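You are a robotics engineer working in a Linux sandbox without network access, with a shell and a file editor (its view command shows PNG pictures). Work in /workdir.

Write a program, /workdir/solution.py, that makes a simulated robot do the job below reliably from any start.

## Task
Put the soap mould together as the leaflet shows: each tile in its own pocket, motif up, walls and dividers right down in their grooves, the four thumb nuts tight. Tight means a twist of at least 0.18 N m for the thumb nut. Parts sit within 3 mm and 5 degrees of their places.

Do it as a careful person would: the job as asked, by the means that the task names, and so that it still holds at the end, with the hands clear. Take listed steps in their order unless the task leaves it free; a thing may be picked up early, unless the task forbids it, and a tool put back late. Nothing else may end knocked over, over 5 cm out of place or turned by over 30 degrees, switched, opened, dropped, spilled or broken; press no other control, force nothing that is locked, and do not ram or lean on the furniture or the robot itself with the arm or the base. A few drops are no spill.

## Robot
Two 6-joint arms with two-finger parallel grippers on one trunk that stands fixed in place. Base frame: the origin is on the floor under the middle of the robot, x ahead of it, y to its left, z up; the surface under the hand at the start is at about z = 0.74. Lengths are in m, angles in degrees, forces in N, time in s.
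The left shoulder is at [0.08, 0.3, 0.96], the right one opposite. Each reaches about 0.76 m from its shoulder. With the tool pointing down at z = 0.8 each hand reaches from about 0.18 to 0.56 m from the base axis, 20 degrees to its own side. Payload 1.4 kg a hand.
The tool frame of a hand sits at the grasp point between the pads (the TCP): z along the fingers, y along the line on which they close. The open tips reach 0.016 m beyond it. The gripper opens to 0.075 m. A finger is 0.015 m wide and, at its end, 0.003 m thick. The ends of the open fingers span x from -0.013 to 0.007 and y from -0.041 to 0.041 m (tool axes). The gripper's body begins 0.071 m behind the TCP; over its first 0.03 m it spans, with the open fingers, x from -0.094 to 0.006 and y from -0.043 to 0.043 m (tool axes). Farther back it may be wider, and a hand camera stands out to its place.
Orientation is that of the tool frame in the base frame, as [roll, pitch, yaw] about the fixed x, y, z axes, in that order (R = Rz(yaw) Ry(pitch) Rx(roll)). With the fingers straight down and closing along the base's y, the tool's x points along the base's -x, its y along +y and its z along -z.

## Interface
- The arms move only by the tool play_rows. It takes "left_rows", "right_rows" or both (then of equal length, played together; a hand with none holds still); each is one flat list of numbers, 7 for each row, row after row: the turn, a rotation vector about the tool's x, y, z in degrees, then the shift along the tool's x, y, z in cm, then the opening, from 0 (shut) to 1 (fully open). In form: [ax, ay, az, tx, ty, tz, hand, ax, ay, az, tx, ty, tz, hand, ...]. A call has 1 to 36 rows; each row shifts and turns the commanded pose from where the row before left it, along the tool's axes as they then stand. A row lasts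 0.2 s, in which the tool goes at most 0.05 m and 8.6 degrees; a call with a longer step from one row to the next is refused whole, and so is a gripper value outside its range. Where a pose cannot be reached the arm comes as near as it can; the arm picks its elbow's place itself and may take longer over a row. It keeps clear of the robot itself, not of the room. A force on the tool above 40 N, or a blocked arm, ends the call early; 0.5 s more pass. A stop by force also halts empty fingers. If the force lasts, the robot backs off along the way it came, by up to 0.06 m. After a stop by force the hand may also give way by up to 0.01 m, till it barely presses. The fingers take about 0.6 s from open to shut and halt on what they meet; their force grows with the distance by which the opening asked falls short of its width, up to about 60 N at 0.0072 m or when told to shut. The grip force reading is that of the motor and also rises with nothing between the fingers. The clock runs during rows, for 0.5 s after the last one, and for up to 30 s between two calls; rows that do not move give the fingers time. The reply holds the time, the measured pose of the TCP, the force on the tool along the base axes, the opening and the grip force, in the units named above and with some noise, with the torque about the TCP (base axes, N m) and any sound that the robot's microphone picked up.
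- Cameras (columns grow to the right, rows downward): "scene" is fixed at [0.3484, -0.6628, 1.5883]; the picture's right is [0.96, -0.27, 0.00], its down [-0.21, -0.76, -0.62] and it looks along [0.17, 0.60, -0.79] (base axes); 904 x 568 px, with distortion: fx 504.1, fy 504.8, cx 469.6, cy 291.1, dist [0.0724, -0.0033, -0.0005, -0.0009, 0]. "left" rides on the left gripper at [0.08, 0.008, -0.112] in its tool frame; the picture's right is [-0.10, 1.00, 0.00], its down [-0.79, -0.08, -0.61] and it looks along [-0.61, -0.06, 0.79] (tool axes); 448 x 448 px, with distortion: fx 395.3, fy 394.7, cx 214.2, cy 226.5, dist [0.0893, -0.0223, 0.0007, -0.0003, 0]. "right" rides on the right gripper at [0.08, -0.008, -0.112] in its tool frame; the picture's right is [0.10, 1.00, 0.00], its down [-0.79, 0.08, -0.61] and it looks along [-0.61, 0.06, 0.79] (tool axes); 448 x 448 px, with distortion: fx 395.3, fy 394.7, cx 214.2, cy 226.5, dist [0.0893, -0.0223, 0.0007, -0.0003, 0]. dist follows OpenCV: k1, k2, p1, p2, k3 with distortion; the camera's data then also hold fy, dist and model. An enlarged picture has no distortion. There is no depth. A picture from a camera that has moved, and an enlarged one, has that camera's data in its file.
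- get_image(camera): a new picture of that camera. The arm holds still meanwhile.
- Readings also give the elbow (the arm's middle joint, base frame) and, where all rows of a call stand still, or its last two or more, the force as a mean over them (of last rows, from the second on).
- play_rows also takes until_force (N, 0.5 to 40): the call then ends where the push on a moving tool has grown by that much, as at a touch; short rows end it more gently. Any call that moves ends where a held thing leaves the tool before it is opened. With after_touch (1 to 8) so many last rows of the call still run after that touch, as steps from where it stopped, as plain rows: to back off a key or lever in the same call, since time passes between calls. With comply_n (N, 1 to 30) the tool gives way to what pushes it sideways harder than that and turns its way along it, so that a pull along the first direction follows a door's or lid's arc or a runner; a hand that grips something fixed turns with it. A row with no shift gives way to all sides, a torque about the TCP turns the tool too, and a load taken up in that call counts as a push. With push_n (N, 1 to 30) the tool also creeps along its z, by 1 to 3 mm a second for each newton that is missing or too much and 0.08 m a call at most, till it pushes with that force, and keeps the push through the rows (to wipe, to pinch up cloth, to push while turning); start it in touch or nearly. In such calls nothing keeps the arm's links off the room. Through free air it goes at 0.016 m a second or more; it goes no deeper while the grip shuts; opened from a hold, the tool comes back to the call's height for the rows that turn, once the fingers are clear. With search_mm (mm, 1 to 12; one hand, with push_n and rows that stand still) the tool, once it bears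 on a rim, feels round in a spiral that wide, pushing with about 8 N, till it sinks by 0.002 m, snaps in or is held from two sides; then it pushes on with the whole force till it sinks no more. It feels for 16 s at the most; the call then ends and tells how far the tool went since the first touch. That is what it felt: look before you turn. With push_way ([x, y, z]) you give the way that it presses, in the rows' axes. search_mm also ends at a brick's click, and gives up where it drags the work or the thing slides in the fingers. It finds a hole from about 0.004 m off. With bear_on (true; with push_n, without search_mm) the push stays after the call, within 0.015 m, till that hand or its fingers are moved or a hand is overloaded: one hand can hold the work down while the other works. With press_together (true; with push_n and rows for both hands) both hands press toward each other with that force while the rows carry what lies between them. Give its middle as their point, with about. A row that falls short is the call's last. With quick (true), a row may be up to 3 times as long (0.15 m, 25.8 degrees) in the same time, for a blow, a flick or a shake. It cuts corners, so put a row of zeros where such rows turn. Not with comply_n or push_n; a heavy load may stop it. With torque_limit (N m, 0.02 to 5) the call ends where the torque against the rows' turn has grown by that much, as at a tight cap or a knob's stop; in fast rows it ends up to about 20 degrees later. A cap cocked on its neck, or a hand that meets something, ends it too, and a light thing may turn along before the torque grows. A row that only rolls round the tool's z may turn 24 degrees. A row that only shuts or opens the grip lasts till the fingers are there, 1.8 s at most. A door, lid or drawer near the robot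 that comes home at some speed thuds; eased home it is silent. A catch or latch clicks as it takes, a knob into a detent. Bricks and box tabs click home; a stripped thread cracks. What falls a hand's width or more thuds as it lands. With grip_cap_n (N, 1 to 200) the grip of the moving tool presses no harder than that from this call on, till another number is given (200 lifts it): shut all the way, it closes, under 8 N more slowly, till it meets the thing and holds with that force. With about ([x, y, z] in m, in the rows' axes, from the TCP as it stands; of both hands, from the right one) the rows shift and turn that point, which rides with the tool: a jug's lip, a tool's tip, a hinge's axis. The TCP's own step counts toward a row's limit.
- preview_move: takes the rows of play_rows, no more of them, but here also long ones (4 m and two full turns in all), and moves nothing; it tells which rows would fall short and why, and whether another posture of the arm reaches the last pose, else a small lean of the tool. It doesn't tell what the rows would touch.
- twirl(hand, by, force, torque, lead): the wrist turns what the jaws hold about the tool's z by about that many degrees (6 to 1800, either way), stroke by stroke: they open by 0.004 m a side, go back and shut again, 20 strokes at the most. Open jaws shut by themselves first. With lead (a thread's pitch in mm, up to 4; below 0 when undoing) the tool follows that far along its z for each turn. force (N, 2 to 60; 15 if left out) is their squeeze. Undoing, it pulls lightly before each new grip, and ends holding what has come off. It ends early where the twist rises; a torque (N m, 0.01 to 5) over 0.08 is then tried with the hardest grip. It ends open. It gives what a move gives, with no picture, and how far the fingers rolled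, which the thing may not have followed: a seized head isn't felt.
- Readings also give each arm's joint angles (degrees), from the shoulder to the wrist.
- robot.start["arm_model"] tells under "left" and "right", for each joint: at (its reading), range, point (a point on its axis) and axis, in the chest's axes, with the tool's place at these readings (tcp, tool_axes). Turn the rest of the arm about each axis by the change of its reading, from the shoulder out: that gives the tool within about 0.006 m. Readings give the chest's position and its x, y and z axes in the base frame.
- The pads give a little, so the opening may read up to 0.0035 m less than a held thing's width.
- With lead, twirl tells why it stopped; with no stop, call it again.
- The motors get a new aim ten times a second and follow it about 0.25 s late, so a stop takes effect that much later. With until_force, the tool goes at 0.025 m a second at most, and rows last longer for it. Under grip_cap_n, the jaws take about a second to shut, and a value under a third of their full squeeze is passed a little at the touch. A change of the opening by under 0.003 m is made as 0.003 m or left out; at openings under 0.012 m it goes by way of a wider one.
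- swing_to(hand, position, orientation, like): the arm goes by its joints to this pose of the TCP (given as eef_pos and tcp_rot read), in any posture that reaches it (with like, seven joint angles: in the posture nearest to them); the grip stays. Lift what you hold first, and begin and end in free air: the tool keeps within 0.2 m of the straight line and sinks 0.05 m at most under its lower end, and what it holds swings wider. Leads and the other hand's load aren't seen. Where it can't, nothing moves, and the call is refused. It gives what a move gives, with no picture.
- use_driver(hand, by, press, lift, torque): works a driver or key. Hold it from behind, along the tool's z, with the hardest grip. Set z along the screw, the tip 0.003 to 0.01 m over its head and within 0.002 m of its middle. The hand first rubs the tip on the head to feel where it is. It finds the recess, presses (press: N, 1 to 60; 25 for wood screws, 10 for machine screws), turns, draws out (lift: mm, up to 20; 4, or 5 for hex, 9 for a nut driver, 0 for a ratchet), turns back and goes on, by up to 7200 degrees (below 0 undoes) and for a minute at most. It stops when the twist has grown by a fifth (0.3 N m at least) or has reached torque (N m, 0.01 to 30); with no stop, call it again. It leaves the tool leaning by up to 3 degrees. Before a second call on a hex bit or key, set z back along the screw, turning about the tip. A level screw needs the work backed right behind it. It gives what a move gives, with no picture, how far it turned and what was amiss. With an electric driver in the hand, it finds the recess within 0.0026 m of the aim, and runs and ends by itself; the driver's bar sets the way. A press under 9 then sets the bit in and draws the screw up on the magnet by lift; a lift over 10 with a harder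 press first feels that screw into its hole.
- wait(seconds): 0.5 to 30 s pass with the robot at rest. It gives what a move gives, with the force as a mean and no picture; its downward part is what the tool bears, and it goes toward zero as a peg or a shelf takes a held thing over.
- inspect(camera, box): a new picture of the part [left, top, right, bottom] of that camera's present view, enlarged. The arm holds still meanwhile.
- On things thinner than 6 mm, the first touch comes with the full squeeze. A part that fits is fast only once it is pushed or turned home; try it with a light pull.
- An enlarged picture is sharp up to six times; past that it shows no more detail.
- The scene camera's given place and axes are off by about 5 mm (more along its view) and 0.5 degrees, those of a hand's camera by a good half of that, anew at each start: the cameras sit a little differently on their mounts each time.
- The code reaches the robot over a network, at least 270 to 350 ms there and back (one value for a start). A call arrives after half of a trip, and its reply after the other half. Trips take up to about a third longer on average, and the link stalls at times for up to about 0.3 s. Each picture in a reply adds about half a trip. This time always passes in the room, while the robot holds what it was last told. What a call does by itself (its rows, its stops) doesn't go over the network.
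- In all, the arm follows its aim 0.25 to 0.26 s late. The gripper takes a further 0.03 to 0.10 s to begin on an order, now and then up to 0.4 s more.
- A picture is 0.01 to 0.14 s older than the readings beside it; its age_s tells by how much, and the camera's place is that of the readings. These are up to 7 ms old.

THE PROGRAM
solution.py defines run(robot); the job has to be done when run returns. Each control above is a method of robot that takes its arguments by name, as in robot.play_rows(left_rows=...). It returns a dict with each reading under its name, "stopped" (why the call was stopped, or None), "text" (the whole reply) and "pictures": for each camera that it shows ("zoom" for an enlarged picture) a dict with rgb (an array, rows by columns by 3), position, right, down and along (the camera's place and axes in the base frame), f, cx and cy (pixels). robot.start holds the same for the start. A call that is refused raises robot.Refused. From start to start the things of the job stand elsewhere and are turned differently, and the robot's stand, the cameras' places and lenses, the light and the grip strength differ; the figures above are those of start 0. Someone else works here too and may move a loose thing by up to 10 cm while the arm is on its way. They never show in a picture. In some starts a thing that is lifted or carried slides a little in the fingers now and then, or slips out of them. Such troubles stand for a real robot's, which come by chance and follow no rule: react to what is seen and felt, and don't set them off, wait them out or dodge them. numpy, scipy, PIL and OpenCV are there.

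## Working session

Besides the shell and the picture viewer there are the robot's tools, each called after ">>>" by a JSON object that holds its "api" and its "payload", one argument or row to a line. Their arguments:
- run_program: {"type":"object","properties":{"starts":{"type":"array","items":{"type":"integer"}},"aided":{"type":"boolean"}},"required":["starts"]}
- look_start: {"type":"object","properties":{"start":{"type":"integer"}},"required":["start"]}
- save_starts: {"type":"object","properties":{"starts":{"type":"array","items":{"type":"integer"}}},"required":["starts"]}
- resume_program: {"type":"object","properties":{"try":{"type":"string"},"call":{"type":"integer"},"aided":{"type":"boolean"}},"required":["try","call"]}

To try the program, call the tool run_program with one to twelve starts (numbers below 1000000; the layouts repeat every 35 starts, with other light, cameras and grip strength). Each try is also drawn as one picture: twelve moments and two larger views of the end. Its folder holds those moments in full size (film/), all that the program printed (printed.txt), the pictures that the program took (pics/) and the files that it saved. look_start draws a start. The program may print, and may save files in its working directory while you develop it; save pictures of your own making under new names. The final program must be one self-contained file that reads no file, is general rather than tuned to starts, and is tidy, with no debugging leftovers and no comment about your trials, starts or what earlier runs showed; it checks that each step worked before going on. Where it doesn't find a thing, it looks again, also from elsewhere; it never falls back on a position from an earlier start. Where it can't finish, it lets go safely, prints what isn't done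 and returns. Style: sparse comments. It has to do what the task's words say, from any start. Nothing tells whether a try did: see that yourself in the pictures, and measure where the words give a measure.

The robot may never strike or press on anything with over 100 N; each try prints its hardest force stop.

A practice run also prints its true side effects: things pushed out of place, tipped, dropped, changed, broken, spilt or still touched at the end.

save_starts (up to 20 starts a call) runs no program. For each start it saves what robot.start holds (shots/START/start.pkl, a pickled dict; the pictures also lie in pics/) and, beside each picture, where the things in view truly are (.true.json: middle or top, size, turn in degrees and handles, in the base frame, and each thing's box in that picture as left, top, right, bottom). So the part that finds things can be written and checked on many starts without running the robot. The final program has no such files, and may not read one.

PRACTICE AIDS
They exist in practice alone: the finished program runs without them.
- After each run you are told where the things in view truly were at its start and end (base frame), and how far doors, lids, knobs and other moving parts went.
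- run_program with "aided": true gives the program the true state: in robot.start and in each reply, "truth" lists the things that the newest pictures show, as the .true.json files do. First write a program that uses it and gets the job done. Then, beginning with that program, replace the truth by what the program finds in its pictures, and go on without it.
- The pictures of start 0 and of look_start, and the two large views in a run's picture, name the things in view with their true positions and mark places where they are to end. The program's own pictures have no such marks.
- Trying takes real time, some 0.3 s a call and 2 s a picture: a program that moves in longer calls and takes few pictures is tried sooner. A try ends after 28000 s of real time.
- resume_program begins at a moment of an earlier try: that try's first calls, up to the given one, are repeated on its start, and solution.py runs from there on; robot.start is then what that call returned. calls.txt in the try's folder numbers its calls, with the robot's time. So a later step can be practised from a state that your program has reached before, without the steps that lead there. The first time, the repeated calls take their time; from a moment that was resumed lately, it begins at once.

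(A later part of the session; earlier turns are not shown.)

```bash
cd /workdir; wc -l src/*.py; ls dev | head -100
```

```text
   129 src/00_geometry.py
   187 src/10_shapes.py
   271 src/20_vision.py
   268 src/30_arm.py
   543 src/40_plan.py
   370 src/50_find.py
   337 src/60_job.py
   286 src/70_hands.py
   273 src/80_job.py
  2664 total
build.py
c1.py
c10.py
c11.py
c12.py
c13.py
c14.py
c15.py
c16.py
c2.py
c3.py
c4.py
c5.py
c6.py
c7.py
c8.py
c9.py
cal.pkl
cal_0.pkl
cal_11.pkl
cams.pkl
ck.py
core.py
d1.py
debug.py
e1.py
e2.py
e3.py
e4.py
e5.py
e6.py
ed.py
f1.py
f2.py
fs.sh
g1.py
g2.py
g3.py
geofit.py
h1.py
h2.py
h3.py
h4.py
h5.py
h6.py
h7.py
k0.py
k1.py
k2.py
layouts.py
lg.sh
lib0.py
m2.py
m3.py
main.py
mock.py
mocks.sh
near.py
o.py
p1.py
p2.py
p3.py
p4.py
q1.py
q10.py
q2.py
q3.py
q4.py
q5.py
q6.py
q7.py
q8.py
q9.py
rv.py
s0.py
sheet.py
show.py
st.py
sum.py
sv.py
t1.py
t2.py
t3.py
t4.py
top.py
```

```bash
cd /workdir; cat src/00_geometry.py src/10_shapes.py
```

```text
"""Assembles the soap mould with two soft arms, guided by edge models fitted to the cameras' pictures."""
import functools
import itertools
import math

import cv2
import numpy as np

MM = 0.001
DEG = np.pi / 180
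TABLE = 0.74
UP = np.array([0.0, 0.0, 1.0])
RNG = np.random.default_rng(0)


# ---------------------------------------------------------------- poses

def turn(vector):
    return cv2.Rodrigues(np.asarray(vector, float))[0]


def rotvec(R):
    w = np.array([R[2, 1] - R[1, 2], R[0, 2] - R[2, 0], R[1, 0] - R[0, 1]]) / 2
    sine, cosine = np.linalg.norm(w), (np.trace(R) - 1) / 2
    if sine > 1e-6:
        return w / sine * np.arctan2(sine, cosine)
    return w if cosine > 0 else cv2.Rodrigues(np.ascontiguousarray(R))[0].ravel()


def pose(R=None, p=(0, 0, 0)):
    T = np.eye(4)
    if R is not None:
        T[:3, :3] = R
    T[:3, 3] = p
    return T


def shift(x=0.0, y=0.0, z=0.0):
    return pose(None, (x, y, z))


def raised(T, height):
    return shift(z=height) @ T


def flat(x, y, z, yaw):
    return pose(turn((0, 0, yaw)), (x, y, z))


inverse = np.linalg.inv


def apply(T, points):
    return np.asarray(points, float) @ T[:3, :3].T + T[:3, 3]


def from_twist(x):
    return pose(turn(x[3:]), x[:3])


def to_twist(T):
    return np.r_[T[:3, 3], rotvec(T[:3, :3])]


def about(point, vector):
    R = turn(vector)
    return pose(R, point - R @ point)


def yaw_of(T):
    return np.arctan2(T[1, 0], T[0, 0])


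def wrap(angle, period=2 * np.pi):
    return (angle + period / 2) % period - period / 2


def unit(v):
    return v / (np.linalg.norm(v, axis=-1, keepdims=True) + 1e-12)


def between(A, B, share):
    return pose(A[:3, :3] @ turn(share * rotvec(A[:3, :3].T @ B[:3, :3])), A[:3, 3] + share * (B[:3, 3] - A[:3, 3]))


def line(A, B, step, angle=6 * DEG):
    """Evenly spaced poses after A, up to B."""
    count = int(max(np.array(gap(A, B)) / (step, angle))) + 1
    return [between(A, B, (i + 1) / count) for i in range(count)]


def downward(yaw, tilt=0.0, p=(0, 0, 0)):
    """A tool that points down, its camera looking towards yaw; tilt swings the fingers that way."""
    return pose(turn((0, 0, yaw)) @ turn((0, -tilt, 0)) @ np.diag([-1.0, 1.0, -1.0]), p)


def gap(A, B):
    D = inverse(A) @ B
    return np.linalg.norm(D[:3, 3]), np.linalg.norm(rotvec(D[:3, :3]))


def spread(xyz, degrees):
    """Standard deviations of a pose, from millimetres and degrees."""
    return np.r_[np.ones(3) * xyz * MM, np.ones(3) * degrees * DEG]


def on_table(xy, degrees):
    return spread(np.r_[np.ones(2) * xy, 0], (0, 0, degrees))


class Node:
    """A frame whose pose is given relative to a parent frame."""

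    def __init__(self, T, parent=None):
        self.T, self.parent = T, parent

    @property
    def world(self):
        return self.T if self.parent is None else self.parent.world @ self.T

    def chain(self):
        return [self] + (self.parent.chain() if self.parent else [])

    def attach(self, parent):
        W = self.world
        self.parent = parent
        self.T = W if parent is None else inverse(parent.world) @ W


# ---------------------------------------------------------------- the parts' shapes (given in mm)

class Shape:
    """Boxes for hiding and collisions, and points along the edges for finding the part in pictures."""

    def __init__(self, size, boxes):
        self.size = np.array(size) * MM
        self.boxes = np.array(boxes, float).reshape(-1, 3, 2) * MM
        self.hull = np.c_[self.boxes[:, :, 0].min(0), self.boxes[:, :, 1].max(0)][None]
        self.points = np.zeros((0, 18))
        self.rods = []

    def add(self, p, tangent, n1, n2, w1, w2, weight, margin, step=0.5):
        rank = (np.arange(len(p)) - len(p) // 2) * 0.618034 % 1
        columns = (p * MM, tangent, n1, n2, w1 * MM, w2 * MM, weight, np.c_[margin] * MM, rank[:, None], step * MM)
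        rows = np.hstack([np.broadcast_to(c, (len(p), np.shape(c)[-1] if np.ndim(c) else 1)) for c in columns])
        self.points = np.vstack([self.points, rows])

    def edge(self, a, b, n1, n2, w1, w2, weight=1.0):
        a, b = np.array(a, float), np.array(b, float)
        length = np.linalg.norm(b - a)
        step = 0.5 if length < 60 else 1.0
        s = np.arange(step / 2, length, step)
        self.add(a + s[:, None] * unit(b - a), unit(b - a), n1, n2, w1, w2, weight, np.minimum(s, length - s), step)

    def prism(self, outline, low, high, axes=np.eye(3), hollow=False, lower=0.6):
        """The outline runs anticlockwise round a solid; a hollow is cut down from a face at height high."""
        outline = np.array(outline, float)[::-1 if hollow else 1]
        sides = np.roll(outline, -1, 0) - outline
        lengths = np.linalg.norm(sides, axis=1)
        normals = unit(np.c_[sides[:, 1], -sides[:, 0], 0 * lengths]) @ axes
        width, up = np.ptp(outline, axis=0).min(), axes[2]
        for i, a in enumerate(outline):
            b = a + sides[i]
            at = lambda c, h: np.r_[c, h] @ axes
            self.edge(at(a, high), at(b, high), up, normals[i], width, high - low)
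            self.edge(at(a, low), at(b, low), up if hollow else -up, normals[i], width, high - low, lower)
            if np.cross(normals[i - 1], normals[i]) @ np.cross(axes[0], axes[1]) > 0:
                self.edge(at(a, low), at(a, high), normals[i - 1], normals[i], lengths[i - 1], lengths[i], 0.8)
        return self

    def ring(self, x, y, z, radius, side=0, weight=1.0, face=UP):
        a = np.arange(0, 2 * np.pi, 0.4 / radius)
        out = np.c_[np.cos(a), np.sin(a), 0 * a]
        self.add((x, y, z) + radius * out, np.cross(UP, out), face, out * side if side else face, 99, 99, weight, 99 + a, 0.4)
        return self

    def rod(self, x, y, radius, low, high):
        self.rods.append(np.array([x, y, radius, low, high]) * MM)
        return self

    def samples(self, eye):
        rows = [self.points]
        for x, y, radius, low, high in self.rods:
            z = np.arange(low, high, 0.5 * MM)
            away = np.array([x, y, 0]) - eye * (1, 1, 0)
            for side in unit(np.cross(UP, away)) * [[1], [-1]]:
                row = np.tile(np.r_[(x, y, 0) + radius * side, UP, side, side, 1, 1, 0.7, 1, 0, 0.5 * MM], (len(z), 1))
                row[:, 2], row[:, 16] = z, np.arange(len(z)) * 0.618034 % 1
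                rows.append(row)
        return np.vstack(rows)


def rectangle(width, depth, x=0.0, y=0.0):
    return [(x + i * width / 2, y + j * depth / 2) for i, j in ((-1, -1), (1, -1), (1, 1), (-1, 1))]


def notched(length, low, high, notches):
    """A rectangle's outline with notches (middle, width, depth) in its upper side, and the rectangles that fill it."""
    outline, fill, right = [(-length / 2, low), (length / 2, low), (length / 2, high)], [], length / 2
    for middle, width, depth in sorted(notches, reverse=True):
        a, b = middle + width / 2, middle - width / 2
        outline += [(a, high), (a, high - depth), (b, high - depth), (b, high)]
        fill += [(a, right, low, high), (b, a, low, high - depth)]
        right = b
    return outline + [(-length / 2, high)], fill + [(-length / 2, right, low, high)]


def block(x, y, z):
    return Shape((x, y, z), [(-x / 2, x / 2, -y / 2, y / 2, 0, z)]).prism(rectangle(x, y), 0, z)


def wall(length, thickness, grooves):
    outline, fill = notched(length, -thickness / 2, thickness / 2, grooves)
    return Shape((length, thickness, 50), [f + (0, 50) for f in fill]).prism(outline, 0, 50)


def divider(length, slots, from_above):
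    outline, fill = notched(length, 0 if from_above else -50, 50 if from_above else 0, [(s, 6.4, 25) for s in slots])
    boxes = [(a, b, -2.5, 2.5) + ((c, d) if from_above else (-d, -c)) for a, b, c, d in fill]
    axes = np.array([[1, 0, 0], [0, 0, 1 if from_above else -1], [0, 1, 0]], float)
    return Shape((length, 5, 50), boxes).prism(outline, -2.5, 2.5, axes, lower=1.0)


FEET, PLATE, POCKET_DEPTH, STUD_TOP = 3.6, 20, 5.4, 91
RACK_SLOTS = (-0.04, 0, 0.04)
NUT_RIMS, NUT_HEAD = np.array([(7, 0), (12.1, 5.5), (12.1, 15)]) * MM, UP * 10.2 * MM
STUDS = [(x, y) for y in (83.5, -83.5) for x in (-104, 104)]
POCKETS = {'pink': (-57, 38.5), 'yellow': (0, 38.5), 'teal': (57, 38.5),
           'purple': (-57, -38.5), 'orange': (0, -38.5), 'blue': (57, -38.5)}


def base_shape():
    floor = PLATE - POCKET_DEPTH
    boxes = [(-130, 130, -100, 100, 0, floor)]
    boxes += [(a, b, -100, 100, floor, PLATE) for a, b in ((-130, -82.8), (-31.2, -25.8), (25.8, 31.2), (82.8, 130))]
    boxes += [(-130, 130, a, b, floor, PLATE) for a, b in ((-100, -74.3), (-2.7, 2.7), (74.3, 100))]
    boxes += [(x - 2.5, x + 2.5, y - 2.5, y + 2.5, PLATE, STUD_TOP - 1) for x, y in STUDS]
    shape = Shape((260, 200, PLATE), boxes).prism(rectangle(260, 200), FEET, PLATE, lower=0.6)
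    for x, y in POCKETS.values():
        shape.prism(rectangle(51.6, 71.6, x, y), floor, PLATE, hollow=True, lower=0.3)
    for x, y in STUDS:
        shape.rod(x, y, 2.9, PLATE + 2, STUD_TOP - 1.5).ring(x, y, STUD_TOP, 2.0, weight=0.4)
    for a, b in (((-45, -100), (-45, -93.8)), ((-45, -93.8), (45, -93.8)), ((45, -93.8), (45, -100))):
        shape.edge((*a, PLATE), (*b, PLATE), UP, UP, 99, 99)
    return shape


def rack_shape():
    outline, fill = notched(110, 0, 20, [(y / MM, 6.4, 14) for y in RACK_SLOTS])
    axes = np.array([[0, 1, 0], [0, 0, 1], [1, 0, 0]], float)
    return Shape((120, 110, 20), [(-60, 60) + f for f in fill]).prism(outline, -60, 60, axes, lower=1.0)


def nut_shape():
    discs = [(-r * c, r * c, -r * s, r * s, low, high) for r, low, high in ((12.1, 5.5, 15), (7, 0, 5.5))
             for c, s in ((0.97, 0.24), (0.83, 0.56), (0.56, 0.83), (0.24, 0.97))]
    shape = Shape((24, 24, 15), discs).ring(0, 0, 15, 11.8, side=1).ring(0, 0, 15, 3.25, weight=1.5)
    shape.ring(0, 0, 5.5, 12.1, side=1, weight=0.6, face=-UP).ring(0, 0, 0, 7, side=1, weight=0.5, face=-UP)
    return shape.rod(0, 0, 12.2, 6, 14).rod(0, 0, 7.1, 0.5, 5)


def open_fingers_shape():
    """The outline of the open fingers as a hand's camera sees it, in the tool's frame."""
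    outline = np.array([(6.4, 14.6, -29.6), (6.4, 11.4, -21.6), (6.4, 7.8, -13.6), (6.4, 6.2, -5.6), (6.4, 4.8, 2.4),
                        (6.4, 3.4, 10.4), (6.4, 2.7, 14.4), (6.4, 0, 14.4), (0.4, 0, 14.7), (-4.6, 0, 14.5),
                        (-8.6, 0, 10.2), (-13.6, 0, 4.9), (-21.6, 0, -5.6), (-31.6, 0, -21.8)]) + (0, 37.5, 0)
    shape, facing = Shape((0, 0, 0), [0] * 6), np.array([0.6, 0, -0.8])
    for points in (outline, outline * (1, -1, 1)):
            shape.edge(a, b, facing, facing, 99, 99)
    shape.points[:, 15] = 1
    return shape


SHAPES = {
    'fingers': open_fingers_shape(),
    'base': base_shape(),
    'tile': block(70, 50, 14),
    'long wall': wall(244, 18, [(-89, 13.2, 5), (-28.5, 6.2, 4), (28.5, 6.2, 4), (89, 13.2, 5)])
    .ring(-104, 0, 50, 3.5).ring(104, 0, 50, 3.5),
    'end wall': wall(157, 12, [(0, 6.2, 4)]),
    'long divider': divider(172, (-28.5, 28.5), True),
    'cross divider': divider(155, (0,), False),
    'bar': block(196, 34, 10).ring(-83.5, 0, 10, 4.1).ring(83.5, 0, 10, 4.1),
    'nut': nut_shape(),
    'rack': rack_shape(),
    'deck': Shape((0, 0, 0), [(-200, 176, -465, 465, 50, 126), (-20, 120, 235, 365, 126, 330), (-20, 120, -365, -235, 126, 330)]),
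    'upper arm': Shape((0, 0, 0), [(-30, 70, -55, 55, -50, 310)]),
    'forearm': Shape((0, 0, 0), [(-85, 75, -60, 60, 215, 340), (-85, 10, -50, 50, 340, 550)]),
    'wrist': Shape((0, 0, 0), [(-85, 5, -50, 50, 470, 625), (-145, -85, -36, 36, 545, 620)]),
    'hand': Shape((0, 0, 0), [(-86, -2, -42, 42, -210, -100), (-97, 8, -55, 55, -100, -55), (0, 100, -22, 22, -142, -106)]),
    'finger': Shape((0, 0, 0), [(-13, 8, 0, 5, 7, 17), (-23, 8, 0, 7, -3, 7), (-35, 8, 0, 9, -13, -3), (-46, 8, 0, 13, -23, -13),
                                (-67, 8, 0, 20, -37, -23), (-97, 8, 0, 28, -55, -37)]),
}


class Thing(Node):
    def __init__(self, kind, T, name=None, parent=None):
        super().__init__(T, parent)
        self.kind, self.name, self.shape = kind, name or kind, SHAPES[kind]
        self.tint = self.handled = self.fallen = 0


DECK = Thing('deck', shift(z=TABLE))


def blocked(eye, points, boxes):
    """Which of the sight lines from the eye to the points pass through a box."""
    way = points - eye
    way = np.where(abs(way) < 1e-9, 1e-9, way)
    t = (boxes[None] - eye[None, None, :, None]) / way[:, None, :, None]
    enter = np.minimum(t[..., 0], t[..., 1]).max(2)
    leave = np.maximum(t[..., 0], t[..., 1]).min(2)
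    return ((enter < leave) & (enter < 1) & (leave > 0)).any(1)
```

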